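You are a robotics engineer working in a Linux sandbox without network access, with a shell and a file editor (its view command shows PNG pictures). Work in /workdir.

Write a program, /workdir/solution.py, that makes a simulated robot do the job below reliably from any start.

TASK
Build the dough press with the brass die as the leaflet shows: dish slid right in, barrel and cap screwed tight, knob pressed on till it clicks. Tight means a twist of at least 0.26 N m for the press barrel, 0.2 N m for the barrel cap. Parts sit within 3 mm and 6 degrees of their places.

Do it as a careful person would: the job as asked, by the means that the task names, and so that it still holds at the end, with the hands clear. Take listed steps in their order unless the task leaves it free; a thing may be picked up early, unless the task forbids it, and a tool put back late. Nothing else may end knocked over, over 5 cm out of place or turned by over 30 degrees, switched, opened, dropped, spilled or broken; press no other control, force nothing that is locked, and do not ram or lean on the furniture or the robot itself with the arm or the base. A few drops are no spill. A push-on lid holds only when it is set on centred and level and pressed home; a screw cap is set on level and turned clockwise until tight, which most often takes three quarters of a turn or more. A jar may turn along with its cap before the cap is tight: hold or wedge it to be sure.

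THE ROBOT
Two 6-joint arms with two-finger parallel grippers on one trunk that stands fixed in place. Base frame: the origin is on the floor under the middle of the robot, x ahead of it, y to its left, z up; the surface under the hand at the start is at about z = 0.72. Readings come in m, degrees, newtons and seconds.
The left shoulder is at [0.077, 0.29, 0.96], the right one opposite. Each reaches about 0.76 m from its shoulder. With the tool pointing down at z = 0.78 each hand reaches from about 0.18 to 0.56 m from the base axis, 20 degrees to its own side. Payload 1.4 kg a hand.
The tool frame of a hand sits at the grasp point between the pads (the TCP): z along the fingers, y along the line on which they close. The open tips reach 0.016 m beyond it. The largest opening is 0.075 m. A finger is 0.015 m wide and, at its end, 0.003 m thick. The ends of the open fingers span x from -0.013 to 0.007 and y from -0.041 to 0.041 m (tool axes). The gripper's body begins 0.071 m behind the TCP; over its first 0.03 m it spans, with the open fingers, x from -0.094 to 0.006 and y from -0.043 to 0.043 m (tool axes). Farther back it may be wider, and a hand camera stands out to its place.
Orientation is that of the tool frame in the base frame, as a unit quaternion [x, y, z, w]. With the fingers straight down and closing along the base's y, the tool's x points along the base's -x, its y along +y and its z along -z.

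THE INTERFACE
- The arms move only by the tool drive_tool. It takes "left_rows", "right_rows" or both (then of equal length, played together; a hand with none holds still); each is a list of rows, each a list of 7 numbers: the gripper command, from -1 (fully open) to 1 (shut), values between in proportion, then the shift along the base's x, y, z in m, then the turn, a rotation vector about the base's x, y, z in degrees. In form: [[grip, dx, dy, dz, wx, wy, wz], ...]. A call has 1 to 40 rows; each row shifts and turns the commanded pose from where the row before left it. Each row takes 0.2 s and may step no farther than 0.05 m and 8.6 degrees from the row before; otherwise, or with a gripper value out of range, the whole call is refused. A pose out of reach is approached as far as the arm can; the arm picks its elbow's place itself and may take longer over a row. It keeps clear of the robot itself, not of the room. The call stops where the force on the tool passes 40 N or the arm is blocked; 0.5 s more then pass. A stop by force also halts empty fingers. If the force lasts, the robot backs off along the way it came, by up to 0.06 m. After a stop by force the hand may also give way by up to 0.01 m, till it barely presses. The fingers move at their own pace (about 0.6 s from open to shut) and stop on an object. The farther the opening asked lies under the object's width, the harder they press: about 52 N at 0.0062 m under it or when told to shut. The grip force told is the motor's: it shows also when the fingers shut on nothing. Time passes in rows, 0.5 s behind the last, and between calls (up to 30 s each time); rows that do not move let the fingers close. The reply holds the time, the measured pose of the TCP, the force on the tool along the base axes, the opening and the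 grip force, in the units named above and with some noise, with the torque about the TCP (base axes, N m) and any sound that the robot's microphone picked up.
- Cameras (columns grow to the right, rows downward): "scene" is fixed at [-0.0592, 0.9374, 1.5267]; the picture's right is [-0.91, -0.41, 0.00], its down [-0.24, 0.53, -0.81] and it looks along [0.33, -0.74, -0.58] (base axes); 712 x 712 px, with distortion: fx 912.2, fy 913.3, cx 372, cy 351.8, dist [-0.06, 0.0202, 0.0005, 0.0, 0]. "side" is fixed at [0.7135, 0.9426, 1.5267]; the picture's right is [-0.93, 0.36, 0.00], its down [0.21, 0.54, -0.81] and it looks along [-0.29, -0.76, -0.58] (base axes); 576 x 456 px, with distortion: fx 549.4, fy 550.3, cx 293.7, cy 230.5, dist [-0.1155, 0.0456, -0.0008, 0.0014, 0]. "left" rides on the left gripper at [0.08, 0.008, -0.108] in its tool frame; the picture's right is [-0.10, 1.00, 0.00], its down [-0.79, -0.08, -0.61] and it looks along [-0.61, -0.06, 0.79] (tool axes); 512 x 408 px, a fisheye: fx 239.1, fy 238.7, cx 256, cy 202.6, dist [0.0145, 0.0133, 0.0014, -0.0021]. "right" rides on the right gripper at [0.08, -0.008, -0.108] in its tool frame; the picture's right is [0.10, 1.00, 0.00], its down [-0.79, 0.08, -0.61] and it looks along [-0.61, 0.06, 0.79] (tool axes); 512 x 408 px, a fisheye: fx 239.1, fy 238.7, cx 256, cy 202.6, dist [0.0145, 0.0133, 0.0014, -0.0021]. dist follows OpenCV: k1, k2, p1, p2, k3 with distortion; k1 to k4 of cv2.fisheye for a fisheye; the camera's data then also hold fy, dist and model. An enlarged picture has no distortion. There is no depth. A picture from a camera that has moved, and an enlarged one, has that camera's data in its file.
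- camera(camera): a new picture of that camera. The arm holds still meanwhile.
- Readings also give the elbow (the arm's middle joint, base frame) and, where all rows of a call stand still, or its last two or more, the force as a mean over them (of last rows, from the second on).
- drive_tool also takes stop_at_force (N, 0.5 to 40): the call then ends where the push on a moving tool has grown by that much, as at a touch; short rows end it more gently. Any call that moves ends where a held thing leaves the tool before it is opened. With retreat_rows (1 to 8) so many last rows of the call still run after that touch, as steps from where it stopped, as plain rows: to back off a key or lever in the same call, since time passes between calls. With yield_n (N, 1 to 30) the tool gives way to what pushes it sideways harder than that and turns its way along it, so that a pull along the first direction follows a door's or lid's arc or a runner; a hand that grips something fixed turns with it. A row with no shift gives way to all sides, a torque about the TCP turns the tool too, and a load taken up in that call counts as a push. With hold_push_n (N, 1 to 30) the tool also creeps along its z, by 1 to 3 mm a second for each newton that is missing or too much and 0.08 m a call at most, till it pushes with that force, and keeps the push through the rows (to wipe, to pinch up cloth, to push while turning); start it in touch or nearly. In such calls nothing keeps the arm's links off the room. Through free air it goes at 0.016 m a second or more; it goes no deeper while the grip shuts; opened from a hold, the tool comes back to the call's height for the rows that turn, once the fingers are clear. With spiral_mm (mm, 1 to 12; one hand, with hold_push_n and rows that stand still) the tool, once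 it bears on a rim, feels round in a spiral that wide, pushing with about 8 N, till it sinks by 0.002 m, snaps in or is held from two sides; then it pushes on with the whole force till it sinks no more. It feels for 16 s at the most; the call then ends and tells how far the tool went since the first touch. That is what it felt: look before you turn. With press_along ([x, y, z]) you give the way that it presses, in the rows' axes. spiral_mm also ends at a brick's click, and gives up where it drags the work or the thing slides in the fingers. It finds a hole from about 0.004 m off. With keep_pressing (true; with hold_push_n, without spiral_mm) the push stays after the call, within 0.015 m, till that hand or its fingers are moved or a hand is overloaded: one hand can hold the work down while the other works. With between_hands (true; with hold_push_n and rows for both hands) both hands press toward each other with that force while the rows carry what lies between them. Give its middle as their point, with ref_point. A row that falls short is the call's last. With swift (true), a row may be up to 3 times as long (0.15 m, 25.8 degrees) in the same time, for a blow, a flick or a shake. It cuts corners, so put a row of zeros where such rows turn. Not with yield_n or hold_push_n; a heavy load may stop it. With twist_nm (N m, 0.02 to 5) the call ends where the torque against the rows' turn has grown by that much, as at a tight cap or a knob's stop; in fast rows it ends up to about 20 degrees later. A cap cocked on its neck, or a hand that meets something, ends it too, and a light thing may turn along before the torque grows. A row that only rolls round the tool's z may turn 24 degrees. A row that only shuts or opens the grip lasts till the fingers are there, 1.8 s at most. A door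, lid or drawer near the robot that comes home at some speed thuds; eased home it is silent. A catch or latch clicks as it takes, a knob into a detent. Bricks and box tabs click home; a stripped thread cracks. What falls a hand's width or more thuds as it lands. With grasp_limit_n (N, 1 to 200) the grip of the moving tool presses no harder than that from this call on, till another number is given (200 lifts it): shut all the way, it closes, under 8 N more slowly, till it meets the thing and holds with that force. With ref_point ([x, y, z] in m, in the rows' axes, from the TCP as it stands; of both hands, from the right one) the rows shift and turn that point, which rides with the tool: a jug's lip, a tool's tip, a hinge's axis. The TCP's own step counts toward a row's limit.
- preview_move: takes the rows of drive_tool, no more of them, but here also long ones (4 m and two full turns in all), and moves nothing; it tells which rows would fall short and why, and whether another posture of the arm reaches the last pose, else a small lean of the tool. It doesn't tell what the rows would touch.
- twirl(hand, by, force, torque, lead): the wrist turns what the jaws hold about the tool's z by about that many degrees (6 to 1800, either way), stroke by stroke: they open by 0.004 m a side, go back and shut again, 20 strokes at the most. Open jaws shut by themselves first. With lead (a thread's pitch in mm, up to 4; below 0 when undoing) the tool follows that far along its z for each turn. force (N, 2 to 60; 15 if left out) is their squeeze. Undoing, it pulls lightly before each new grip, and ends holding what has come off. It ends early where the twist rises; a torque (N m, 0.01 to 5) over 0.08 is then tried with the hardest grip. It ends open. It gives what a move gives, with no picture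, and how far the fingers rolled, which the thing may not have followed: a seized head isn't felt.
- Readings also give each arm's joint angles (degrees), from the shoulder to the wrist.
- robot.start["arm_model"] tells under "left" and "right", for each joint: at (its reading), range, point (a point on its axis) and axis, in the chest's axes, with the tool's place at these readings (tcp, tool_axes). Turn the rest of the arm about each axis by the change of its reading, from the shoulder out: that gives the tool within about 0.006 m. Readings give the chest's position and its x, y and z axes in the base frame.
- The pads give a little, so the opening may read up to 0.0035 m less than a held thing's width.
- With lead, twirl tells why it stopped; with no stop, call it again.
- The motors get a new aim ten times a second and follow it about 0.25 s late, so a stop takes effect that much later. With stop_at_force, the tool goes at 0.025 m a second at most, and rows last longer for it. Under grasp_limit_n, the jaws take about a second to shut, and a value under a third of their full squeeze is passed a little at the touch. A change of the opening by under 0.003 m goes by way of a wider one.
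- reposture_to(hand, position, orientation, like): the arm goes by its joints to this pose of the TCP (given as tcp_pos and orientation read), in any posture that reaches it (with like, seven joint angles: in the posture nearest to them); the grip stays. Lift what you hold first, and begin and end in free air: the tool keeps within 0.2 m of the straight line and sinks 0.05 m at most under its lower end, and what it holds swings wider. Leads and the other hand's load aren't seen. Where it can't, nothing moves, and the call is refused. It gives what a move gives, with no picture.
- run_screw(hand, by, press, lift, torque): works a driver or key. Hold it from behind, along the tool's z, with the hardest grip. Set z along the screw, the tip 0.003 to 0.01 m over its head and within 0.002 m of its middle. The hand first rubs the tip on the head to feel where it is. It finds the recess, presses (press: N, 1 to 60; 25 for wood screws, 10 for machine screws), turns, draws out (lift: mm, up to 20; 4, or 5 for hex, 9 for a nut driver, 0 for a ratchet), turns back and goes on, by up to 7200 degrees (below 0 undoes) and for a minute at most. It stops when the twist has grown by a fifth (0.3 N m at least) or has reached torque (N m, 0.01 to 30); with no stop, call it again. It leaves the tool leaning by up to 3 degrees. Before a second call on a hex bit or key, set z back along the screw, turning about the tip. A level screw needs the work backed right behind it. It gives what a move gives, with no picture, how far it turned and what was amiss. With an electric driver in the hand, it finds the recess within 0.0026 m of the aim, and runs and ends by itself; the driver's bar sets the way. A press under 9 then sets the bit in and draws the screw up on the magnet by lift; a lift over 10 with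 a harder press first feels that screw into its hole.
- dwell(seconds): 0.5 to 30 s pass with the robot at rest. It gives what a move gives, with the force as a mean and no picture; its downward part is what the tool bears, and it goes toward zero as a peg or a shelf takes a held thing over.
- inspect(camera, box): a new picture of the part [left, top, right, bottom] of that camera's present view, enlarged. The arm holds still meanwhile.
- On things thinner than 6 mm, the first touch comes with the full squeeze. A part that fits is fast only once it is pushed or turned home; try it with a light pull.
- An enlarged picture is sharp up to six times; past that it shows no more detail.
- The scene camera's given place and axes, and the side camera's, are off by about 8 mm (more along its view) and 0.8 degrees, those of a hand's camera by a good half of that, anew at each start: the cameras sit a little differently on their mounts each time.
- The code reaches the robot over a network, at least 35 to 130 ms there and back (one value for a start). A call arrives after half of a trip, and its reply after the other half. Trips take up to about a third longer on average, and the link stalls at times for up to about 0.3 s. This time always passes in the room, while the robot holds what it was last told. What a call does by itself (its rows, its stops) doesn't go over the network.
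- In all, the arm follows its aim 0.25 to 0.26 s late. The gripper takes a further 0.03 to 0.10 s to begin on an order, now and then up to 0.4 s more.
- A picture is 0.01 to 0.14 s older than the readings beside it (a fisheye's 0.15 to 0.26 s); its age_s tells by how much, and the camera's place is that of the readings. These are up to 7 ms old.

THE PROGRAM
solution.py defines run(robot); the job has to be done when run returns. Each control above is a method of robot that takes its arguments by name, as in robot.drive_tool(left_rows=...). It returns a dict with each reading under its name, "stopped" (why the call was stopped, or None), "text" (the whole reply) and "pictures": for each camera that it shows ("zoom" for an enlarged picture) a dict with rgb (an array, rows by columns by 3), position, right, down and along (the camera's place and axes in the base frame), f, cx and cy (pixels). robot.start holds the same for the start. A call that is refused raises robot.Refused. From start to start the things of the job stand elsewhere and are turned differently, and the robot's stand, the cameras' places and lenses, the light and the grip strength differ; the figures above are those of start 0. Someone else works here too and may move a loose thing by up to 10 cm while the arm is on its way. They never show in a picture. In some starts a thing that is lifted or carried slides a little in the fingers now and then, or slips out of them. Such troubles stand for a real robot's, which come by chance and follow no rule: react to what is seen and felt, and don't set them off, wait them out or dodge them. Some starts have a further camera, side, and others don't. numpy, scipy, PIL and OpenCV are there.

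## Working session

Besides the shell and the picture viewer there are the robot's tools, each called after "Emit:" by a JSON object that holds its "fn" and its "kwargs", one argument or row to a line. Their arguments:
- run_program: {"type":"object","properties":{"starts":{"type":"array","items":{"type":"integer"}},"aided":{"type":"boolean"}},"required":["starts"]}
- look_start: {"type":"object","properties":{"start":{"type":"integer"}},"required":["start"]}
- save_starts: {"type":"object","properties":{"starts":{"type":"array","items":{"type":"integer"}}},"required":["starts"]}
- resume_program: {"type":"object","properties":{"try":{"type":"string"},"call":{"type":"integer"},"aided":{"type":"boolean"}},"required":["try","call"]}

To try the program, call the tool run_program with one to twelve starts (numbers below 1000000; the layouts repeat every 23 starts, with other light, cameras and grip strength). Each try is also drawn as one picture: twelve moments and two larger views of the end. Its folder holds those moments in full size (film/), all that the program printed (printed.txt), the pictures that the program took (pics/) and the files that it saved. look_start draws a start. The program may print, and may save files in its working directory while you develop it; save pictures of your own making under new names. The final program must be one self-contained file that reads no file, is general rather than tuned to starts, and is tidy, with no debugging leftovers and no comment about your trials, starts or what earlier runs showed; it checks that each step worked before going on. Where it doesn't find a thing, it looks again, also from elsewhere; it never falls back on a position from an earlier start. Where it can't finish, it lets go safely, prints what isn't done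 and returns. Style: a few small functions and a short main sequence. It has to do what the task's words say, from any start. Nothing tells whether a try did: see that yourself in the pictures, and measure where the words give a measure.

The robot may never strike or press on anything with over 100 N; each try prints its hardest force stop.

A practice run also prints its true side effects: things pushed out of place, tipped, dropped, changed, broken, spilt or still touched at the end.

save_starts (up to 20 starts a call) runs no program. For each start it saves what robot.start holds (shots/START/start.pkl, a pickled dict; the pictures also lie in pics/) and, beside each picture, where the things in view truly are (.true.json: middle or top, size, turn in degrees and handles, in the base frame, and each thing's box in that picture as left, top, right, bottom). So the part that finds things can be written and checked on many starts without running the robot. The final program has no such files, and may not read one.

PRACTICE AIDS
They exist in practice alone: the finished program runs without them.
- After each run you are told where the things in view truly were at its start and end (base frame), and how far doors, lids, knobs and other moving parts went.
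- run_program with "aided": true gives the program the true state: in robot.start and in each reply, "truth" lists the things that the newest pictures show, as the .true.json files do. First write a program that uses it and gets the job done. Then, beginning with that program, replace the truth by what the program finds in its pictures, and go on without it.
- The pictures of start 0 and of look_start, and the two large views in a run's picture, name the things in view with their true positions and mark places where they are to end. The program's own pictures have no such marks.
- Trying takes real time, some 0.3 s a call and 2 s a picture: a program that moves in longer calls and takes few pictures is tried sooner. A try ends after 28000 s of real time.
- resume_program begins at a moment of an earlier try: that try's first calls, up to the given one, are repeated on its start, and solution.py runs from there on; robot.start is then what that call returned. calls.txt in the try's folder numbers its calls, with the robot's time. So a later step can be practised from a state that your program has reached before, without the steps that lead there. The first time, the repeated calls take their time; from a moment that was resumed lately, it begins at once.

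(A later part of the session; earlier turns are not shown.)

```bash
cd /workdir && python3 dev/sq.py 022_start28 "== slide_dish" 52 -v | tail -n +5 | cut -c1-150 | sed 's/gap [0-9.]* [0-9.]*//' | awk 'NR<6||NR>12' | head -42; echo; python3 dev/sq.py 022_start39 "== screw barrel" 400 -v | awk '/over_seat/{exit} {print}' | tail -16 | cut -c1-150
```

```text
#68 r n3 p [396,-198,776] F [-0.3,-0.2,-1.3] T [-0.02,0.09,0.0] 
#69 r n13 p [398,-113,774] F [-0.6,-0.7,-0.2] T [0.01,0.1,0.0] 
#70 r n3 p [398,-113,770] F [0.0,-0.1,-0.6] T [-0.04,0.11,0.05] 
pic 34 dish 0.82 moved [0.7 -1.1 0.5 -0.5 0.1 0] err [0.2 -1.4 2.6]
pic 34 press 0.86 moved [0.3 -0.4 0.2 0.1 0 0.2]
#79 r n3 p [398,-107,754] F [-1.0,-0.1,5.1] T [-0.2,0.06,-0.03]  h6.4[1.2 0.3 0] s [2 1 -7]
#80 r n3 p [398,-107,754] F [-1.8,-2.0,7.8] T [-0.14,0.03,-0.05]  h5.9[1.2 0.7 0] s [2 1 -11]
#81 r n4 p [399,-108,754] F [1.7,0.3,2.0] T [-0.02,0.02,-0.09]  h6.4[1.7 0.1 0] s [2 2 -2]; L5.9
#82 r n3 p [399,-108,754] F [1.2,0.5,3.0] T [-0.13,0.04,0.0]  h8.0[1.6 0 1] s [1 -1 -3]
#83 r n3 p [399,-109,754] F [1.4,0.8,1.5] T [-0.09,0.05,-0.02]  h8.0[1.6 0 1.4] s [0 -5 -3]
#84 r n3 p [399,-110,754] F [0.9,0.5,2.2] T [-0.09,0.05,-0.03]  h6.6[1.6 0 1.8] s [-1 -7 -4]
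#85 r n3 p [399,-111,754] F [0.6,1.7,4.0] T [-0.05,0.01,-0.01]  h6.1[1.7 0 2.4] s [-2 -10 -5]
#86 r n3 p [399,-113,754] F [0.4,1.8,3.2] T [-0.04,0.05,0.01]  h5.1[1.8 0 3] s [-3 -12 -7]
#87 r n3 p [399,-113,754] F [0.9,1.5,5.0] T [-0.09,0.04,0.0]  h4.8[2.1 0 3.3] s [-5 -16 -9]
#88 r n3 p [399,-114,754] F [0.2,2.0,4.3] T [-0.1,0.04,-0.04]  h4.0[2.1 0 3.6] s [-5 -19 -10]
#89 r n3 p [401,-120,754] F [0.0,1.4,4.4] T [-0.08,0.05,0.0]  h-2.1[4 0 3.9] s [-6 -17 -10]
#90 r n3 p [401,-122,754] F [-0.3,3.7,4.6] T [-0.09,0.05,0.0]  h-3.3[4.1 0 4.1] s [-6 -19 -9]
#91 r n3 p [401,-122,754] F [0.6,3.0,3.0] T [-0.01,0.07,0.07]  h-3.2[3.9 0 4.6] s [-5 -22 -9]
#92 r n3 p [401,-123,754] F [0.3,4.1,1.6] T [-0.04,0.04,0.12]  h-3.4[3.6 0 5.1] s [-5 -25 -9]
#93 r n3 p [400,-123,756] F [-0.6,2.2,-1.0] T [0.09,0.01,0.16]  h-3.4[3.1 0 5.6] s [-1 -21 -6]; L-3.4
#94 r n4 p [402,-120,755] F [-0.6,2.8,0.1] T [0.05,0.11,0.1] 
#95 r n3 p [402,-118,755] F [-0.5,1.6,1.0] T [0.14,0.03,0.08] 
#96 r n3 p [401,-118,755] F [0.9,1.5,1.1] T [0.21,0.05,0.16] 
#97 r n3 p [400,-118,755] F [-2.1,0.1,-0.3] T [0.2,0.07,0.08] 
#98 r n3 p [401,-117,755] F [-0.3,0.0,3.7] T [0.28,0.05,0.1]  h3.2[3.7 -2.1 0] s [-13 -14 -8]
#99 r n3 p [400,-116,753] F [0.5,0.2,4.7] T [0.31,-0.01,0.13]  h2.1[2.9 -1 0] s [-15 -14 -11]
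#100 r n3 p [400,-116,753] F [2.2,0.3,7.5] T [0.24,-0.01,0.18]  h2.0[2.8 -0.8 0] s [-17 -14 -15]
#101 r n3 p [400,-116,753] F [2.3,0.1,10.8] T [0.14,0.06,0.2]  h2.5[2.6 -1 0] s [-18 -13 -19]
#102 r n3 p [400,-117,753] F [0.4,0.0,4.4] T [0.12,-0.01,0.14]  h2.6[3.4 -2 0] s [-16 -13 -13]; L2.5
#103 r n3 p [401,-117,754] F [-0.8,-0.3,5.7] T [0.25,-0.06,0.16]  h14.6[0 -1.6 -0.4] s [-12 -13 -13]
#104 r n3 p [401,-117,754] F [-0.9,-0.1,5.4] T [0.24,0.01,0.1]  h14.1[0 -2.4 -0.9] s [-8 -11 -13]
#105 r n3 p [402,-117,754] F [-2.0,-1.5,5.1] T [0.23,0.02,0.12]  h14.0[0 -2.3 -1.9] s [-5 -10 -12]
#106 r n3 p [402,-117,755] F [-2.1,-0.6,5.9] T [0.22,-0.02,0.07]  h13.8[0 -2.3 -2.5] s [-1 -9 -11]
#107 r n3 p [403,-116,755] F [-2.8,-1.3,5.1] T [0.2,-0.02,0.14]  h13.8[0 -2.2 -3.1] s [2 -7 -10]
#108 r n4 p [402,-116,754] F [1.3,1.3,4.2] T [-0.13,0.12,0.09]  h14.0[0 -2.3 -1.3] s [-9 -10 -11]; L13.8 |sta [489,-97,762] y-91 t0 |dis [
#109 r n2 p [395,-122,750] F [-0.4,-0.2,1.5] T [0.02,-0.01,0.06] 
MOVED dish [0.46, -0.09, 0.74] 88.0 @ 109 -> [0.45, -0.09, 0.74] 89.0 tilt 0 @ 110
#110 r n9 p [389,-131,789] F [-0.1,0.4,-0.3] T [0.07,0.05,0.02] 
== over_seat dish
pic 35 dish 0.77 moved [-12.3 2.6 -4.2 2.9 3 2] err [7.4 3.7 -4.2]
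pic 35 press 0.84 moved [0.6 -2.4 0 0.1 0 -0.3]; -> inf

#284 l n2 p [496,-1,865] F [-0.8,0.9,-0.1] T [-0.04,-0.01,0.07] gap 63.3 0.0
#285 l n21 p [489,-11,866] F [-0.4,2.1,0.2] T [-0.04,0.02,0.03] gap 63.3 0.1
#286 l n3 p [490,-13,866] F [-1.2,2.2,0.2] T [0.0,-0.02,0.0] gap 63.3 0.0
#287 l n3 {grasp_limit_n: 50} p [490,-14,865] F [-1.9,2.6,-0.1] T [-0.38,-0.15,-0.05] gap 45.9 53.5
#288 l n22 {twist_nm: 0.25} p [495,-0,865] F [1.5,-1.6,1.5] T [0.05,-0.07,-0.04] gap 46.2 52.6 TQ19
#289 l n3 p [495,0,865] F [-3.8,1.1,-0.1] T [-0.13,-0.44,0.22] gap 46.2 52.2
#290 l n3 p [496,0,864] F [-3.3,0.1,-0.4] T [-0.02,-0.23,0.22] gap 46.2 52.8
#291 l n3 p [496,0,865] F [-3.2,-0.2,-0.2] T [0.14,-0.35,0.35] gap 46.2 52.2
#292 l n3 p [497,1,865] F [-3.7,0.5,-0.3] T [0.13,-0.32,0.4] gap 46.2 52.6
#293 l n3 p [497,2,864] F [-4.6,0.4,0.0] T [0.07,-0.52,0.5] gap 46.1 52.4
MOVED stand [0.49, 0.00, 0.76] -96.0 @ 293 -> [0.49, 0.00, 0.76] -98.0 tilt 0 @ 294
#294 l n3 p [498,4,864] F [-3.6,0.3,0.1] T [0.14,-0.33,0.46] gap 46.1 53.1
#295 l n3 p [498,4,864] F [1.5,-1.5,1.8] T [0.22,0.0,0.44] gap 46.1 52.9
#296 l n3 p [499,5,864] F [-1.7,0.1,0.8] T [0.19,-0.13,0.54] gap 46.2 53.0
#297 l n2 p [498,3,863] F [-0.4,0.5,0.7] T [0.07,0.03,0.07] gap 61.4 0.1
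#298 l n14 p [500,24,955] F [-2.7,0.4,-0.8] T [0.01,-0.04,0.03] gap 61.4 0.1 |sta [496,5,762] y-100 t0 |bar [501,4,850] y-50 t0
```

```bash
cd /workdir && wc -l src/*.py && cat src/1_geometry.py src/2_*.py
```

```text
  147 src/1_geometry.py
  141 src/2_parts.py
  199 src/3_vision.py
  203 src/4_arm.py
  259 src/5_bench.py
  206 src/6_find.py
  241 src/7_steps.py
 1396 total
"""Builds the dough press: dish, brass die, gasket, barrel, plunger, cap and knob, in that order.

The arms' readings are a few degrees off, so each arm is first calibrated by looking at the stand
and at its own fingertips. Every part is then measured in the hand camera before it is gripped, while
it is held over its place, and after it has been let go. Poses are 4 x 4 matrices in metres; shapes
are written in millimetres, with z counted from a thing's underside.
"""
from contextlib import suppress
from dataclasses import dataclass
from itertools import islice, product

import cv2
import numpy as np
from numpy.lib.stride_tricks import sliding_window_view
from numpy.linalg import inv, norm
from scipy.ndimage import gaussian_filter1d
from scipy.optimize import least_squares
from scipy.spatial.transform import Rotation

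MM = 0.001
TABLE = 0.72
UP = np.array([0.0, 0.0, 1.0])


class Trouble(Exception):
    """A step did not work."""


# ---------------------------------------------------------------- geometry

def turn(vector):
    return Rotation.from_rotvec(vector).as_matrix()


def spin(degrees):
    return turn(UP * np.radians(degrees))


def frame(position=(0, 0, 0), rotation=np.eye(3)):
    pose = np.eye(4)
    pose[:3, :3], pose[:3, 3] = rotation, position
    return pose


def apply(pose, points):
    return points @ pose[:3, :3].T + pose[:3, 3]


def shifted(pose, shift):
    return frame(pose[:3, 3] + shift, pose[:3, :3])


def nudged(pose, step):
    """The pose shifted by step[:3] and turned about its own origin by step[3:]."""
    return frame(pose[:3, 3] + step[:3], turn(step[3:]) @ pose[:3, :3])


def offset(pose, base):
    """The step that nudges base to pose."""
    return np.r_[pose[:3, 3] - base[:3, 3], Rotation.from_matrix(pose[:3, :3] @ base[:3, :3].T).as_rotvec()]


def swung(pose, point, rotation):
    return frame(point - rotation @ point, rotation) @ pose


def tilt(pose):
    return np.degrees(np.arccos(np.clip(pose[2, 2], -1, 1)))


def righted(rotation):
    """The nearest rotation whose z points up."""
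    return Rotation.align_vectors([UP], [rotation[:, 2]])[0].as_matrix() @ rotation


def heading(vector):
    return np.degrees(np.arctan2(vector[1], vector[0]))


def unit(vector):
    return vector / norm(vector)


def across(vector, way):
    return vector - way * (vector @ way)


def beyond(vector, length):
    """The part of a vector that exceeds the length."""
    return vector * max(1 - length / max(norm(vector), 1e-9), 0)


def ramp(value, low, high):
    return np.clip((value - low) / (high - low), 0, 1)


def tool(yaw, lean):
    """Fingers pointing down, leaned forward towards the heading yaw, closing on a level line."""
    return spin(yaw) @ turn([0, -np.radians(lean), 0]) @ np.diag([-1.0, 1.0, -1.0])


def drawn_back(pose, length):
    """The tool pose moved back, half way between along the fingers and straight up."""
    return shifted(pose, unit(UP - pose[:3, 2]) * length)


def along(path, pace, turning=6):
    """Poses along the path, at most pace metres and turning degrees apart."""
    poses = path[:1]
    for start, goal in zip(path, path[1:]):
        step = offset(goal, start)
        count = int(np.ceil(max(norm(step[:3]) / pace, np.degrees(norm(step[3:])) / turning) - 1e-6))
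        poses += [nudged(start, step * (k + 1) / count) for k in range(count)]
    return poses


def lathe(*profile, size=(0, 0), y=0, count=72):
    """Points on level circles (radius, z); size stretches them into rounded rectangles."""
    angles = (np.arange(count) + 0.5) * 2 * np.pi / count
    ring = np.c_[np.cos(angles), np.sin(angles), np.zeros(count)]
    return np.vstack([ring * r + np.sign(ring) * [*size, 0] + [0, y, z] for r, z in profile]) * MM


def solid(radius, bottom, top, size=(0, 0), x=0, y=0):
    """An upright cylinder, or with size an upright box with rounded corners."""
    return np.array([x, y, (bottom + top) / 2, *size, (top - bottom) / 2, radius]) * MM


def surface(part):
    """Points on a solid's side."""
    x, y, z, *size, half, radius = part / MM
    rings = [lathe((radius, z + k * half), size=size, y=y, count=16) + [x * MM, 0, 0] for k in (-1, 0, 1)]
    return np.vstack([ring + k * (np.roll(ring, 1, 0) - ring) for ring in rings for k in (0, 0.33, 0.67)])


def as_balls(pose, points):
    return np.pad(apply(pose, points), ((0, 0), (0, 1)))


def distance(points, pose, solids):
    """How far each point lies outside the solids, which stand at pose."""
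    solids = np.array(solids)
    out = abs(apply(inv(pose), points)[..., None, :] - solids[:, :3]) - solids[:, 3:6]
    side, end = norm(out[..., :2].clip(0), axis=-1) - solids[:, 6], out[..., 2]
    return (np.hypot(side.clip(0), end.clip(0)) + np.maximum(side, end).clip(None, 0)).min(-1)


# ---------------------------------------------------------------- the things

@dataclass
class Thing:
    solids: list            # its bulk
    edges: list             # (points, colour): outlines that show more of the colour inside than outside
    patches: list = ()      # (points, colour): what it shows from afar
    yaws: range = range(1)  # the turns in which it looks different
    width: float = 0        # between the pads
    tip: float = 0          # height of the fingertips when it is gripped
    squeeze: float = 50
    rim: float = 0          # height over the table at which it meets the press,
    rest: float = 0         # at which it lies loose on it,
    seat: float = 0         # and at which it ends
    play: float = 2.5       # how far over its rest it may be let go
    lying: float = 0        # its tilt when it has toppled

    @property
    def colour(self):
        return self.patches[0][1] if self.patches else 'wood'

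    @property
    def skin(self):
        return np.vstack([surface(part) for part in self.solids])

    @property
    def top(self):
        return max(part[2] + part[5] for part in self.solids) / MM


def patch(colour, *profile):
    return lathe(*profile, count=16), colour


PLATE, PAN = (46, 66), (24.3, 50)
THINGS = {
    'stand': Thing(
        [solid(14, 0, 12, PLATE, y=-5), solid(3, 12, 20, (0, 52), 41.5, -16), solid(3, 12, 20, (0, 52), -41.5, -16),
         solid(3, 12, 73, (18.5, 8), y=56), solid(3, 62, 73, (18.5, 25), y=25), solid(33.8, 62, 74.5), solid(25, 75, 84)],
        [(lathe((11.5, 0), (14, 2.5), (14, 9.5), (13.3, 11.3), (11.5, 12), size=PLATE, y=-5), 'red'),
         (lathe((3, 10), (3, 72.3), size=(18.5, 8.1), y=56.3), 'red'),
         (lathe((33.1, 62.1), (34.1, 63.1), (34.1, 73.4)), 'red'),
         (lathe((25.15, 75.8), (25.15, 83.9), (24.2, 85)), '-red'), (lathe((24.2, 85)), 'any')],
        [patch('red', (50, 12)), patch('red', (30, 75)), patch('-red', (22, 84)), patch('-red', (112, 12))],
        range(0, 360, 15)),
    'dish': Thing(
        [solid(12.8, 3.5, 16, PAN), solid(9, 0.5, 16, PAN)],
        [(lathe((10.5, 0), (11.6, 0.6), (13.1, 3.5), (12.9, 15.8), (12, 16.6), size=PAN), '-red'),
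         (lathe((12.8, 16), size=PAN), 'light')],
        [patch('grey', (12, 17), (32, 17)), patch('wood', (72, 14)), patch('wood', (80, 14))],
        range(0, 180, 15), width=2.5, tip=10.5, rim=20, rest=12, seat=12, play=4),
    'die': Thing(
        [solid(20, 0, 11)],
        [(lathe((20.05, 1), (20.05, 11), (19.07, 12)), 'brass'), (lathe((19.07, 12)), 'any'), (lathe((11, 12)), 'any')],
        [patch('brass', (15, 12)), patch('-brass', (27, 8)), patch('wood', (33, 4))],
        width=40, tip=5, squeeze=25, rim=85, rest=82, seat=82, play=2),
    'gasket': Thing(
        [solid(25, 0, 4)], [(lathe((25, 0), (25, 4)), 'blue'), (lathe((21.65, 4)), 'any')],
        [patch('blue', (23, 3)), patch('-blue', (13, 3)), patch('-blue', (32, 3))],
        width=50, tip=-0.5, squeeze=20, rim=94, rest=85, seat=85, play=5.5),
    'barrel': Thing(
        [solid(29, 0, 15), solid(23.6, 0, 107.5)],
        [(lathe((29, 15)), 'light'), (lathe((23.65, 19)), '-light'), (lathe((29, 0.3), (29, 15)), 'any'),
         (lathe((23.65, 19), (23.65, 107), (23, 108)), 'any'), (lathe((21.7, 108)), '-light'), (lathe((23, 108)), 'any')],
        [patch('grey', (26, 17)), patch('grey', (10, 108), (21, 108)), patch('wood', (35, 0)), patch('wood', (44, 0))],
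        width=47.3, tip=45, rim=94, rest=82, seat=76, lying=93),
    'plunger': Thing(
        [solid(19.8, 0, 13), solid(6, 0, 125), solid(4, 0, 135)],
        [(lathe((19.3, 0), (19.95, 0.5), (19.95, 12.2), (18.65, 14.2)), 'grey'), (lathe((18.65, 14.2)), 'any'),
         (lathe((6, 14), (6, 125)), 'any'), (lathe((4, 125), (4, 134), (3, 135)), 'any')],
        [patch('grey', (15, 12)), patch('-dark', (15, 12)), patch('wood', (28, 6)), patch('wood', (36, 6))],
        width=12, tip=98, rim=184, rest=94, seat=94, play=5, lying=97),
    'cap': Thing(
        [solid(27.5, 0, 15), solid(22, 0, 16.4)],
        [(lathe((27.68, 0), (27.6, 15.15), (27.3, 15.35), (22, 16.7)), 'red'), (lathe((27.6, 15.15)), 'any'),
         (lathe((6.72, 16.9)), 'any')],
        [patch('red', (13, 17), (23, 15)), patch('wood', (36, 8))],
        width=55, tip=3, rim=229, rest=180, seat=173.5),
    'knob': Thing(
        [solid(19.5, 0, 19), solid(14, 0, 22.5)],
        [(lathe((19.5, 19.1)), 'any'), (lathe((17, 0.8), (19.9, 4), (20.9, 11.5), (19.5, 19.1), (12.1, 24)), 'dark')],
        [patch('dark', (8, 22), (16, 16)), patch('wood', (30, 12)), patch('wood', (38, 10))],
        width=42, tip=2.5, rim=229, rest=219, seat=219, play=4),
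    'noodle die': Thing(
        [solid(20, 0, 11)], [(lathe((20, 1), (20, 11), (19, 12)), 'dark'), (lathe((19, 12)), 'grey')],
        [patch('dark', (7, 12), (16, 12)), patch('wood', (28, 8)), patch('wood', (36, 6))]),
    'rest': Thing([solid(1, 0, 12, (16, 30))], []),
}
PARTS = ('dish', 'die', 'gasket', 'barrel', 'plunger', 'cap', 'knob')
SCREWED = ('barrel', 'cap')
RAILED = -18.3 * MM     # where the dish's middle ends, along the stand
ROBOT = [solid(1, 0, 890, (300, 455), x=-155), solid(55, 890, 1200, x=60, y=300), solid(55, 890, 1200, x=60, y=-300)]
PAD = np.array([6.3, 0, 16]) * MM   # the pads' lowest corner in the tool frame


def fingertips(opening):
    tip = np.array([[-4.65, 0, 16], [6.3, 0, 16], [6.3, 2.35, 17.2], [6.3, 3.05, 16.5],
                    [-22.9, 0, -6], [6.35, 0, -6], [6.35, 7, -6]]) * MM
    return Thing([], [((tip + [0, opening / 2, 0]) * [1, side, 1], 'dark') for side in (-1, 1)])


def hand_balls(opening):
    """The gripper and its camera as balls (x, y, z, radius) in the tool frame."""
    balls = [(x, side * (opening / MM / 2 + radius), z, radius)
             for z, back, radius in ((14.5, -5, 1.5), (10, -9, 2), (4, -14, 2.7), (-6, -23, 3.5), (-18, -33, 6),
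                                     (-32, -43, 8), (-47, -56, 10), (-64, -94, 12))
             for x in np.linspace(back + radius, 6.3 - radius, 4) for side in (-1, 1)]
    balls += [(x, y, -88, 18) for x in (-76, -44, -12) for y in (-28, 0, 28)]
    balls += [(-43, 0, z, 38) for z in (-125, -165, -205)]
    balls += [(87, 0, -117, 26), (52, 0, -130, 12), (20, 0, -140, 12)]
    return np.array(balls) * MM


def hand_hulls(opening):
    """The corners of each finger and of the gripper's body, which hide things from the camera."""
    finger = np.array([(x, y, z) for z, back, thick in ((17.5, -5, 3), (-6, -23, 7), (-64, -94, 30))
                       for x in (back, 6.5) for y in (0, thick)]) * MM + [0, opening / 2, 0]
    return finger, finger * [1, -1, 1], np.array(list(product((-94, 8), (-62, 62), (-66, -100)))) * MM


def appearances(name, stray):
    """The poses over the origin in which a thing may rest, each with the patches that it then shows."""
    thing, other = THINGS[name], '-' + THINGS[name].colour
    lenient = stray and thing.colour != 'grey'
    yield frame(), [thing.patches[0], patch(other, (75, 10))] if lenient else thing.patches
    if stray and thing.lying:
        line = np.linspace(0.005, thing.top * MM - 0.015, 12)[:, None] * UP
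        side = (0.012 - 1.2 * distance(line + [0, 0.1, 0], frame(), thing.solids) + 0.12)[:, None] * [0, 1, 0]
        pose = frame(rotation=turn([0, np.radians(thing.lying), 0])) @ frame(-line.mean(0))
        pose[2, 3] -= apply(pose, thing.skin)[:, 2].min()
        patches = [(line, thing.colour), (line[:1] + 0.4 * np.array([side[0], -side[0]]), thing.colour),
                   (line + side, other), (line - side, other)]
        for yaw in range(0, 360, 10):
            yield frame(rotation=spin(yaw)) @ pose, patches


def seat(name):
    """Where a part ends, in the stand's frame."""
    return np.array([0, RAILED * (name == 'dish'), THINGS[name].seat * MM])
```

```bash
cd /workdir && cat src/4_*.py src/5_*.py
```

```text
# ---------------------------------------------------------------- the arms

OPEN = 0.075
STILL = np.zeros(6)
STEP = 4    # millimetres at a time, when feeling the way
# An arm's errors: six joint offsets, the camera's shift and turn on its mount, the shoulder's sag.
USUAL_ERRORS = np.r_[np.zeros(12), 0.045]
ERROR_SPREAD = np.r_[0.02, [0.04] * 5, 0.003, 0.003, 0.006, [0.007] * 3, 0.04]


class Arm:
    """One arm. Its poses are true ones; the readings' errors are dealt with in here."""

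    def __init__(self, robot, side):
        self.robot, self.side, self.state = robot, side, robot.start
        self.base = np.array([0.06, 0.3 if side == 'left' else -0.3, 0.96])
        self.errors, self.calibrated = USUAL_ERRORS, False
        self.lens = robot.start['pictures'][side]
        self.mount = inv(self.read()) @ camera_pose(self.lens)
        self.wood = wood_colour(self.lens['rgb'])
        self.opening = OPEN
        self.load, self.hold = None, None   # the held thing's name, and its pose in the tool frame
        self.strain = np.zeros(3)           # what the hand has fallen short of its commands by
        self.heard = ''                     # the sounds since it last gripped
        self.way_out = []                   # the poses that would take it back out of the press

    def sense(self, name):
        return np.array(self.state[f'{self.side}_{name}'])

    def read(self):
        return frame(self.sense('tcp_pos'), Rotation.from_quat(self.sense('orientation')).as_matrix())

    def posture(self, read):
        """The joints' places and axes for a tool reading, and the slack (in m) to the arm's limits."""
        x, y, z, point = read[:3].T
        wrist = point - 0.1666 * z - 0.0435 * x
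        out = unit((wrist - self.base) * [1, 1, 0])
        level = np.array([-out[1], out[0], 0])
        link = unit(z - (z @ level) * level)
        hinge = np.cross(level, link)
        shoulder, forearm_end = self.base + 0.02 * out, wrist - 0.074 * link
        span = forearm_end - shoulder
        stretch = norm(span)
        bend = np.arccos(np.clip((stretch ** 2 + 0.264 ** 2 - 0.2522 ** 2) / (0.528 * stretch), -1, 1))
        rise = np.arctan2(span @ out, span[2]) - bend
        elbow = shoulder + 0.264 * (np.sin(rise) * out + np.cos(rise) * UP)
        forearm = np.arctan2((forearm_end - elbow) @ out, (forearm_end - elbow)[2])
        pitch = np.degrees(np.pi - np.arctan2(link @ out, -link[2]) - forearm) - 13.8
        roll = np.degrees(np.arctan2(y @ hinge, x @ hinge))
        slack = min(0.512 - stretch, stretch - 0.14, 2 * MM * min(86 - abs(pitch), 114 - abs(roll)))
        return [self.base, shoulder, elbow, forearm_end, wrist, wrist], [UP, level, level, level, hinge, z], slack

    def actual(self, read, errors):
        points, axes, _ = self.posture(read)
        angles = errors[:6].copy()
        angles[1] += errors[12] * (norm((points[4] - self.base)[:2]) - 0.4)
        for point, axis, angle in reversed(list(zip(points, axes, angles))):
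            read = swung(read, point, turn(axis * angle))
        return read

    def reading(self, pose, rounds=4):
        """What the arm reads when the tool truly is at the pose."""
        read = pose
        for _ in range(rounds):
            read = nudged(read, offset(pose, self.actual(read, self.errors)))
        return read

    def pose(self):
        return self.actual(self.read(), self.errors)

    def held(self):
        return self.pose() @ self.hold

    def slack(self, pose):
        return self.posture(self.reading(pose, 1))[2]

    def eye(self, errors):
        return self.mount @ frame(errors[6:9], turn(errors[9:12]))

    def bearing(self, pose):
        return heading(pose[:3, 3] - self.base)

    def yaw(self, pose):
        """The heading in which the hand faces, within half a turn of its bearing from the shoulder."""
        return self.bearing(pose) + heading(spin(-self.bearing(pose)) @ -pose[:3, 0])

    def balls(self):
        """The hand and what it holds, also where that would hang had it slid down."""
        if not self.load:
            return hand_balls(self.opening)
        thing, points = THINGS[self.load], THINGS[self.load].skin
        slid = points[points[:, 2] < 3 * MM] - UP * (thing.top - thing.tip) * MM
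        return np.vstack([hand_balls(self.opening), as_balls(self.hold, np.vstack([points, slid]))])

    def sliding(self, scale):
        """The doubt about the held part's pose: it may slide down and swing between the pads, but little else."""
        axes, lever = self.pose()[:3, :3].T, self.held()[:3, 3] - self.pose()[:3, 3]
        shifts = np.array([1.5 * np.cross(axes[1], UP), 0.7 * axes[1], 4 * scale * UP]) * MM
        turns = axes * np.radians(np.c_[[1, 4 * scale, 1]])
        return np.block([[shifts, 0 * shifts], [np.cross(turns, lever), turns]]).T

    def call(self, control, **arguments):
        try:
            return getattr(self.robot, control)(**arguments)
        except self.robot.Refused as refusal:
            raise Trouble(f'{control} was refused ({refusal})') from refusal

    def drive(self, steps, **options):
        """Plays steps (shift, turn) of the readings; tells why it stopped, if it did."""
        grip = 1 if self.load else 1 - 2 * self.opening / OPEN
        rows = [[float(value) for value in (grip, *step[:3], *np.degrees(step[3:]))] for step in steps]
        for first in range(0, len(rows), 40):
            self.state = self.call('drive_tool', **{f'{self.side}_rows': rows[first:first + 40]}, **options)
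            self.heard += self.state['text'].partition('heard')[2]
            if self.state['stopped']:
                break
        return self.state['stopped']

    def follow(self, poses, **options):
        """Plays the steps from each of the poses to the next."""
        aims = [self.reading(pose) for pose in poses]
        stopped = self.drive([offset(aim, last) for last, aim in zip(aims, aims[1:])] + [STILL] * 2, **options)
        self.strain = (self.strain + poses[-1][:3, 3] - self.pose()[:3, 3]) * (not stopped)
        return stopped

    def move(self, *path, pace=0.008):
        return self.follow(along([self.pose(), *path], pace))

    def shift(self, shift):
        return self.move(shifted(self.pose(), shift))

    def settle(self, goal, within=0.7, tries=7):
        """Takes up what the soft joints fall short by, without forcing; with a load, it is the load's place that counts."""
        hold, loose = self.hold if self.load else frame(), self.strain
        for _ in range(tries):
            miss = offset(goal @ hold, self.pose() @ hold)
            miss[3:] *= np.degrees(norm(miss[3:])) > 1.2
            if norm(miss[:3]) < within * MM and not miss[3:].any():
                return
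            step = 0.7 * miss
            step[:3] -= beyond(self.strain - loose + step[:3], 0.016)
            self.move(nudged(self.pose() @ hold, step) @ inv(hold))
        if norm(self.strain - loose) > 0.012:
            self.shift(-beyond(self.strain - loose, 0.005))

    def feel(self, end, way=-UP, firmness=3):
        """Takes the held part along a line in short steps, till so many of them get it no farther or it snaps home.
        Then eases off, and tells how many millimetres the part is short of the line's end."""
        short, strains, loose = [], [self.strain], self.strain
        while len(short) <= firmness or short[-1 - firmness] - short[-1] > firmness / 2 and short[-1] > -10:
            aside = 0.7 * beyond(across(end - self.held()[:3, 3], way), 0.2 * MM)
            aside -= beyond(across(self.strain - loose, way) + aside, 0.01)
            if self.shift(STEP * MM * way + aside):
                raise Trouble(f'the {self.side} hand has met something')
            short.append((end - self.held()[:3, 3]) @ way / MM)
            strains.append(self.strain)
            if 'snap' in self.heard or (self.strain - loose) @ way > (firmness + 2.5) * STEP * MM:
                break
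        pushed = way * max((self.strain - strains[-1 - firmness:][0]) @ way - 0.002, 0)
        self.shift(-pushed - beyond(across(self.strain - loose, way), 0.004))
        self.check_grip()
        return short[-1]

    def spread(self, opening):
        self.opening, self.load = min(opening, OPEN), None
        self.drive([STILL] * 2)

    def grip(self, name, hold):
        self.load, self.hold, self.way_out, self.heard = name, hold, [], ''
        self.drive([STILL] * 3, grasp_limit_n=THINGS[name].squeeze)
        self.opening = float(self.sense('finger_gap'))
        self.check_grip()

    def check_grip(self):
        name, gap = self.load, self.sense('finger_gap') / MM
        if not max(THINGS[name].width - 4, 1.2) < gap < THINGS[name].width + 1.5:
            self.let_go()
            raise Trouble(f'the {name} is not between the fingers')

    def let_go(self):
        """Opens the fingers and draws them back till they are over the part."""
        thing = THINGS[self.load]
        self.spread(max(self.sense('finger_gap'), thing.width * MM) + 0.014)
        self.move(drawn_back(self.pose(), max(thing.top - thing.tip + 30, 50) * MM))

    def look(self, points=None, margin=0.015, fingers=False):
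        """The whole picture, or an enlarged one of the given points; the hand itself is left out."""
        pose = self.pose() @ self.eye(self.errors)
        if points is None:
            picture = self.call('camera', camera=self.side)['pictures'][self.side]
        else:
            rays = apply(inv(pose), points)
            pixels, size = project(self.lens, rays), np.array(self.lens['rgb'].shape[1::-1])
            half = np.ptp(pixels, axis=0).max() / 2 + margin * self.lens['f'] / norm(rays, axis=1).min()
            half = np.clip(half, 42, size[1] / 2)
            middle = np.clip((pixels.min(0) + pixels.max(0)) / 2, half, size - half)
            box = [int(value) for value in (*(middle - half), *(middle + half))]
            picture = self.call('inspect', camera=self.side, box=box)['pictures']['zoom']
        view = View(picture, pose, self.wood)
        for hull in () if fingers else hand_hulls(float(self.sense('finger_gap'))):
            view.cover(apply(self.pose(), hull))
        return view

# ---------------------------------------------------------------- the bench: where things are, and ways round them

OVERHEAD = TABLE + 0.13     # a height that clears loose things whose places are not known


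class Bench:
    def __init__(self, robot):
        self.arms = [Arm(robot, 'left'), Arm(robot, 'right')]
        self.places = {}        # name: last known pose, of all that is not yet part of the press
        self.origins = {}       # name: the spot where it was first seen
        self.unsure = set()     # things that may no longer be there
        self.built = []
        self.floor = OVERHEAD   # the hands stay above this

    def knows(self, name):
        return name in self.places and name not in self.unsure

    def note(self, name, pose):
        self.places[name] = pose if tilt(pose) > 7 else frame(pose[:3, 3], spin(heading(pose[:3, 0])))
        self.origins.setdefault(name, np.r_[pose[:2, 3], TABLE])
        self.unsure.discard(name)

    def lose(self, name):
        self.unsure.add(name)
        return Trouble(f'the {name} is not where it was')

    def is_free(self, spot, skip):
        return all(distance(spot + 0.005 * UP, pose, THINGS[name].solids) > 0.01
                   for name, pose in self.places.items() if self.knows(name) and name not in skip)

    def stand(self):
        return self.places['stand']

    def on_axis(self, height):
        """The upright pose on the press's axis, so many millimetres over the table."""
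        return self.stand() @ frame(UP * height * MM)

    def axis(self):
        return self.stand()[:3, 3]

    def home(self, name):
        return self.stand() @ frame(seat(name))

    def things(self):
        return {**self.places, **{name: self.home(name) for name in self.built}}

    def at_press(self, pose):
        return norm(pose[:2, 3] - self.axis()[:2]) < 0.06

    def exposure(self, pose):
        """Grows with the harm that a fall from the pose would do: with its height, and towards the table's edge."""
        front = min(spot[0] for spot in self.origins.values())
        return (pose[2, 3] - TABLE) / 0.25 + ramp(front - pose[0, 3], 0.01, 0.06)

    def press(self, height=0):
        """The press as built so far, as one thing about a point of its axis; only fast parts lend outlines."""
        shifts = {name: seat(name) - UP * height * MM for name in ('stand', *self.built)}
        return Thing([part + np.r_[shift, 0, 0, 0, 0] for name, shift in shifts.items() for part in THINGS[name].solids],
                     [(points + shift, colour) for name, shift in shifts.items() if name in ('stand', *SCREWED)
                      for points, colour in THINGS[name].edges])

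    def measure(self, view, name, doubts, *guesses):
        """Fits the press, or a part that the press may hide in places."""
        view.screens = [] if name == 'stand' else [(self.stand(), self.press().solids)]
        return view.fit(self.press() if name == 'stand' else THINGS[name], doubts, *guesses)

    def gaps(self, poses, balls, skip=()):
        """For each tool pose (rows) the balls' gap to the table, the shelf, the robot and each thing (columns)."""
        points = np.array([apply(pose, balls[:, :3]) for pose in poses])
        edge = self.stand()[0, 3] + 0.14 if 'stand' in self.places else 0.47
        shelf = np.maximum(edge - points[..., 0], TABLE + 0.27 - points[..., 2])
        gaps = [points[..., 2] - self.floor + 0.012, shelf, distance(points, np.eye(4), ROBOT)]
        gaps += [distance(points, pose, THINGS[name].solids) for name, pose in self.things().items() if name not in skip]
        return (np.array(gaps) - balls[:, 3]).min(2).T

    def risk(self, arm, poses, balls, skip=()):
        """A cost that grows as the balls come near things, or the arm near its limits."""
        slack = min(arm.slack(pose) for pose in poses)
        if slack < 0:
            return 100 - 100 * slack
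        gaps = self.gaps(poses, balls, skip).min(0)
        return np.sum(((0.012 - gaps).clip(0) / 0.008) ** 3) + (max(0.04 - slack, 0) / 0.017) ** 2

    def way(self, arm, goal):
        """A short path to the goal that keeps clear of everything; near its ends it may come as close as they do."""
        start, balls = arm.pose(), arm.balls()
        ends = self.gaps([start, goal], balls, [arm.load])

        def cost(path):
            poses = along([start, *path], 0.02, 10)
            spots, gaps = np.array([pose[:3, 3] for pose in poses]), self.gaps(poses, balls, [arm.load])
            wanted = np.minimum(*(end_gaps + 0.2 * norm(spots - end[:3, 3], axis=1)[:, None]
                                  for end_gaps, end in zip(ends, (start, goal))))
            near, nearer = (max((wanted.clip(None, gap) - gaps).max(), 0) for gap in (0.03, 0.008))
            too_far = max(-min(arm.slack(pose) for pose in poses[::2]), 0)
            exposed = np.mean([self.exposure(pose @ arm.hold) for pose in poses]) if arm.load else 0
            return (near / 0.012) ** 2 + (nearer / 0.003) ** 2 + (too_far / 0.01) ** 2 + 5 * exposed + len(poses) / 10

        paths = [[*crossing(arm, raised(arm, start, height, first), raised(arm, goal, height, last)), goal]
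                 for height in (0, 0.1, 0.14, 0.18, 0.22, 0.26, 0.3, 0.34) for first, last in product((0, 0.07), repeat=2)
                 if height == 0 or TABLE + height > min(start[2, 3], goal[2, 3])]
        return cheapest([(cost(path), *path) for path in paths], 'goal')

    def travel(self, arm, goal):
        stopped = arm.move(*self.way(arm, goal), pace=0.03)
        if arm.load:
            arm.check_grip()
        if stopped or norm(offset(arm.pose(), goal)[:3]) > 0.04:
            raise Trouble(f'the {arm.side} hand did not get to its goal')

    def park(self, arm):
        goal = frame([0.29, 1.3 * arm.base[1], TABLE + 0.25], tool(0, 15))
        if norm(offset(arm.pose(), goal)[:3]) > 0.04:
            self.travel(arm, goal)

    def reach(self, arm, goal, opening=OPEN):
        """Takes an empty hand to the goal, with the other one out of the way."""
        self.park(self.arms[arm is self.arms[0]])
        arm.opening = min(opening, OPEN)
        self.travel(arm, goal)

    def viewpoint(self, arm, target, swing, lean, away):
        """A safe tool pose, leaning about as asked, whose camera sees the target over the fingertips."""
        def pose(lean):
            rotation = tool(arm.bearing(target) + swing, lean)
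            return frame(target[:3, 3] - rotation @ (away * unit(np.array([-0.3, 0, 1])) + arm.mount[:3, 3]), rotation)

        return pose(min(range(-10, 61, 5), key=lambda trial: ((trial - lean) / 20) ** 2
                        + self.risk(arm, [pose(trial)], hand_balls(OPEN))))


def raised(arm, pose, height, back):
    """The pose lifted to a height over the table, and drawn towards the shoulder till it is within reach."""
    inward = unit((arm.base - pose[:3, 3]) * [1, 1, 0])
    pose = shifted(pose, UP * max(TABLE + height - pose[2, 3], 0) + inward * back)
    for _ in range(8):
        if arm.slack(pose) > 0 or norm((pose[:3, 3] - arm.base)[:2]) < 0.3:
            break
        pose = shifted(pose, inward * 0.012)
    return pose


def crossing(arm, start, goal):
    """Both poses and one half way, which makes the hand turn round by the front, as its wrist must."""
    half = spin((arm.yaw(goal) - arm.yaw(start)) / 2)
    early, late = swung(start, start[:3, 3], half), swung(goal, goal[:3, 3], half.T)
    return start, nudged(early, offset(late, early) / 2), goal


def cheapest(plans, name):
    cost, *plan = min(plans, key=lambda plan: plan[0], default=[np.inf])
    if cost > 60:
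        raise Trouble(f'no hand can get at the {name}')
    return plan


# ---------------------------------------------------------------- choosing grips

SLIDE = 0.018       # how far the dish is slid between the rails
OVER_RAILS = 0.02
ROLL = 8            # degrees by which its gripped side leads on the way down


def gripping(name, place, yaw, lean):
    """The tool pose that grips a part standing at the place."""
    thing, rotation = THINGS[name], tool(yaw, lean)
    behind = spin(yaw)[:, 0] * (7 if thing.tip > 20 else 3.5) * MM
    return frame(place[:3, 3] + UP * thing.tip * MM - behind - rotation @ PAD, rotation)


def rolled(grasp):
    """The dish's rotation with the side down that is nearer to the hand."""
    return turn([0, np.radians(ROLL) * np.sign(grasp[0, 3]), 0])


def hover(name):
    """The height at which a part is brought over the press: it would clear it even if it had slid down."""
    return THINGS[name].rim + THINGS[name].top - THINGS[name].tip + 15


def effort(arm, place, lean):
    return (lean / 25) ** 2 + (norm((place[:3, 3] - arm.base)[:2]) / 0.4) ** 2


def plan_round(bench, name):
    """The arm, its pose in the part's frame, and the turn between gripping and fitting a round part."""
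    thing, place, plans = THINGS[name], bench.places[name], []
    both = np.vstack([hand_balls(min((thing.width + 22) * MM, OPEN)), hand_balls(thing.width * MM)[:16]])
    narrow = hand_balls((thing.width + 8) * MM)
    for arm, lean in product(bench.arms, range(20, 61, 5)):
        def pick_cost(yaw):
            pose = gripping(name, place, yaw, lean)
            return bench.risk(arm, [drawn_back(pose, back) for back in (0, 0.025, 0.05)], both, [name])

        def fit_cost(yaw):
            poses = [gripping(name, bench.on_axis(height), yaw, lean) for height in (thing.seat, hover(name))]
            return bench.risk(arm, poses, narrow, [name])

        costs, yaws = zip(*(min((cost(arm.bearing(spot) + swing) + (swing / 70) ** 2, arm.bearing(spot) + swing)
                                for swing in range(-80, 81, 10))
                            for cost, spot in ((pick_cost, place), (fit_cost, bench.stand()))))
        grasp = inv(place) @ gripping(name, place, yaws[0], lean)
        plans.append((sum(costs) + effort(arm, place, lean), arm, grasp, yaws[1] - yaws[0]))
    return cheapest(plans, name)


def plan_dish(bench):
    """The arm, its pose in the dish's frame, and the dish's way from beside the stand to over the rails."""
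    place, home, plans = bench.places['dish'], bench.home('dish'), []
    walls = [((side * 36.3, y), facing) for side in (-1, 1) for y in (-44, -30) for facing in (90, -90)]
    walls += [((x, -61.3), facing) for x in (-15, 0, 15) for facing in (0, 180)]
    entries = [(x * side, y, OVER_RAILS) for x, y in ((0, -0.095), (0.078, -0.065), (0.088, -SLIDE)) for side in (-1, 1)]
    for arm, ((x, y), facing), lean in product(bench.arms, walls, range(5, 46, 5)):
        grasp = gripping('dish', frame([x * MM, y * MM, 0]), facing, lean)
        slide = [home @ grasp, home @ frame([0, -SLIDE, 0.005], rolled(grasp)) @ grasp]
        cost = bench.risk(arm, slide, hand_balls(0.012), ['dish']) + effort(arm, place, 2 * max(lean - 20, 0))
        if cost > 100:
            continue
        loaded = np.vstack([hand_balls(0.003), as_balls(inv(grasp), THINGS['dish'].skin)])

        def entry_cost(entry):
            poses = [home @ frame(spot) @ grasp for spot in (entry, (0, -SLIDE, OVER_RAILS))]
            towards_leaflet = max(home[0, :3] @ entry, 0)
            detour = 10 * norm(apply(home, np.array(entry)) - place[:3, 3]) + 3 * bench.exposure(home @ frame(entry))
            return bench.risk(arm, poses, loaded, ['dish']) + detour + 100 * towards_leaflet

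        entering, entry = min((entry_cost(entry), entry) for entry in entries)
        for either_way in (place, place @ frame(rotation=spin(180))):
            poses = [drawn_back(either_way @ grasp, back) for back in (0, 0.05)]
            plans.append((cost + entering + bench.risk(arm, poses, hand_balls(0.025), ['dish']),
                          either_way, arm, grasp, entry))
    bench.places['dish'], *plan = cheapest(plans, 'dish')
    return plan


def plan_toppled(bench, name):
    """The arm, and its pose in the frame of a lying part, from which a change of lean stands the part up."""
    place, plans = bench.places[name], []
    balls = hand_balls(min((THINGS[name].width + 22) * MM, OPEN))
    for arm, side, lean, height in product(bench.arms, (0, 1), range(-40, 61, 5), (45, 60, 75)):
        rotation = tool(heading(place[:3, 2]) + 180 * side, lean)
        pose = frame(apply(place, UP * height * MM) - rotation @ [-0.002, 0, 0.006], rotation)
        later = lean + tilt(place) * (1 - 2 * side)
        cost = bench.risk(arm, [drawn_back(pose, back) for back in (0, 0.025, 0.05)], balls, [name])
        plans.append((cost + ((later - 10) / 40) ** 6 + effort(arm, place, lean) + height / 30, arm, inv(place) @ pose))
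    return cheapest(plans, name)


def plan_strokes(bench, name):
    """The arm, the lean, and the widest run of yaws in which the hand can go round a part on the press."""
    plans, balls = [], hand_balls((THINGS[name].width + 16) * MM)
    for arm, lean in product(bench.arms, range(20, 61, 5)):
        yaws = arm.bearing(bench.stand()) + np.arange(50, -51, -10)
        risks = [bench.risk(arm, [gripping(name, bench.home(name), yaw, lean)], balls, [name]) for yaw in yaws]
        plans += [(max(risks[first:last + 1]) + effort(arm, bench.stand(), lean) + 25 / (last - first),
                   arm, lean, yaws[first], yaws[last]) for last in range(len(yaws)) for first in range(last - 1)]
    return cheapest(plans, name)
```

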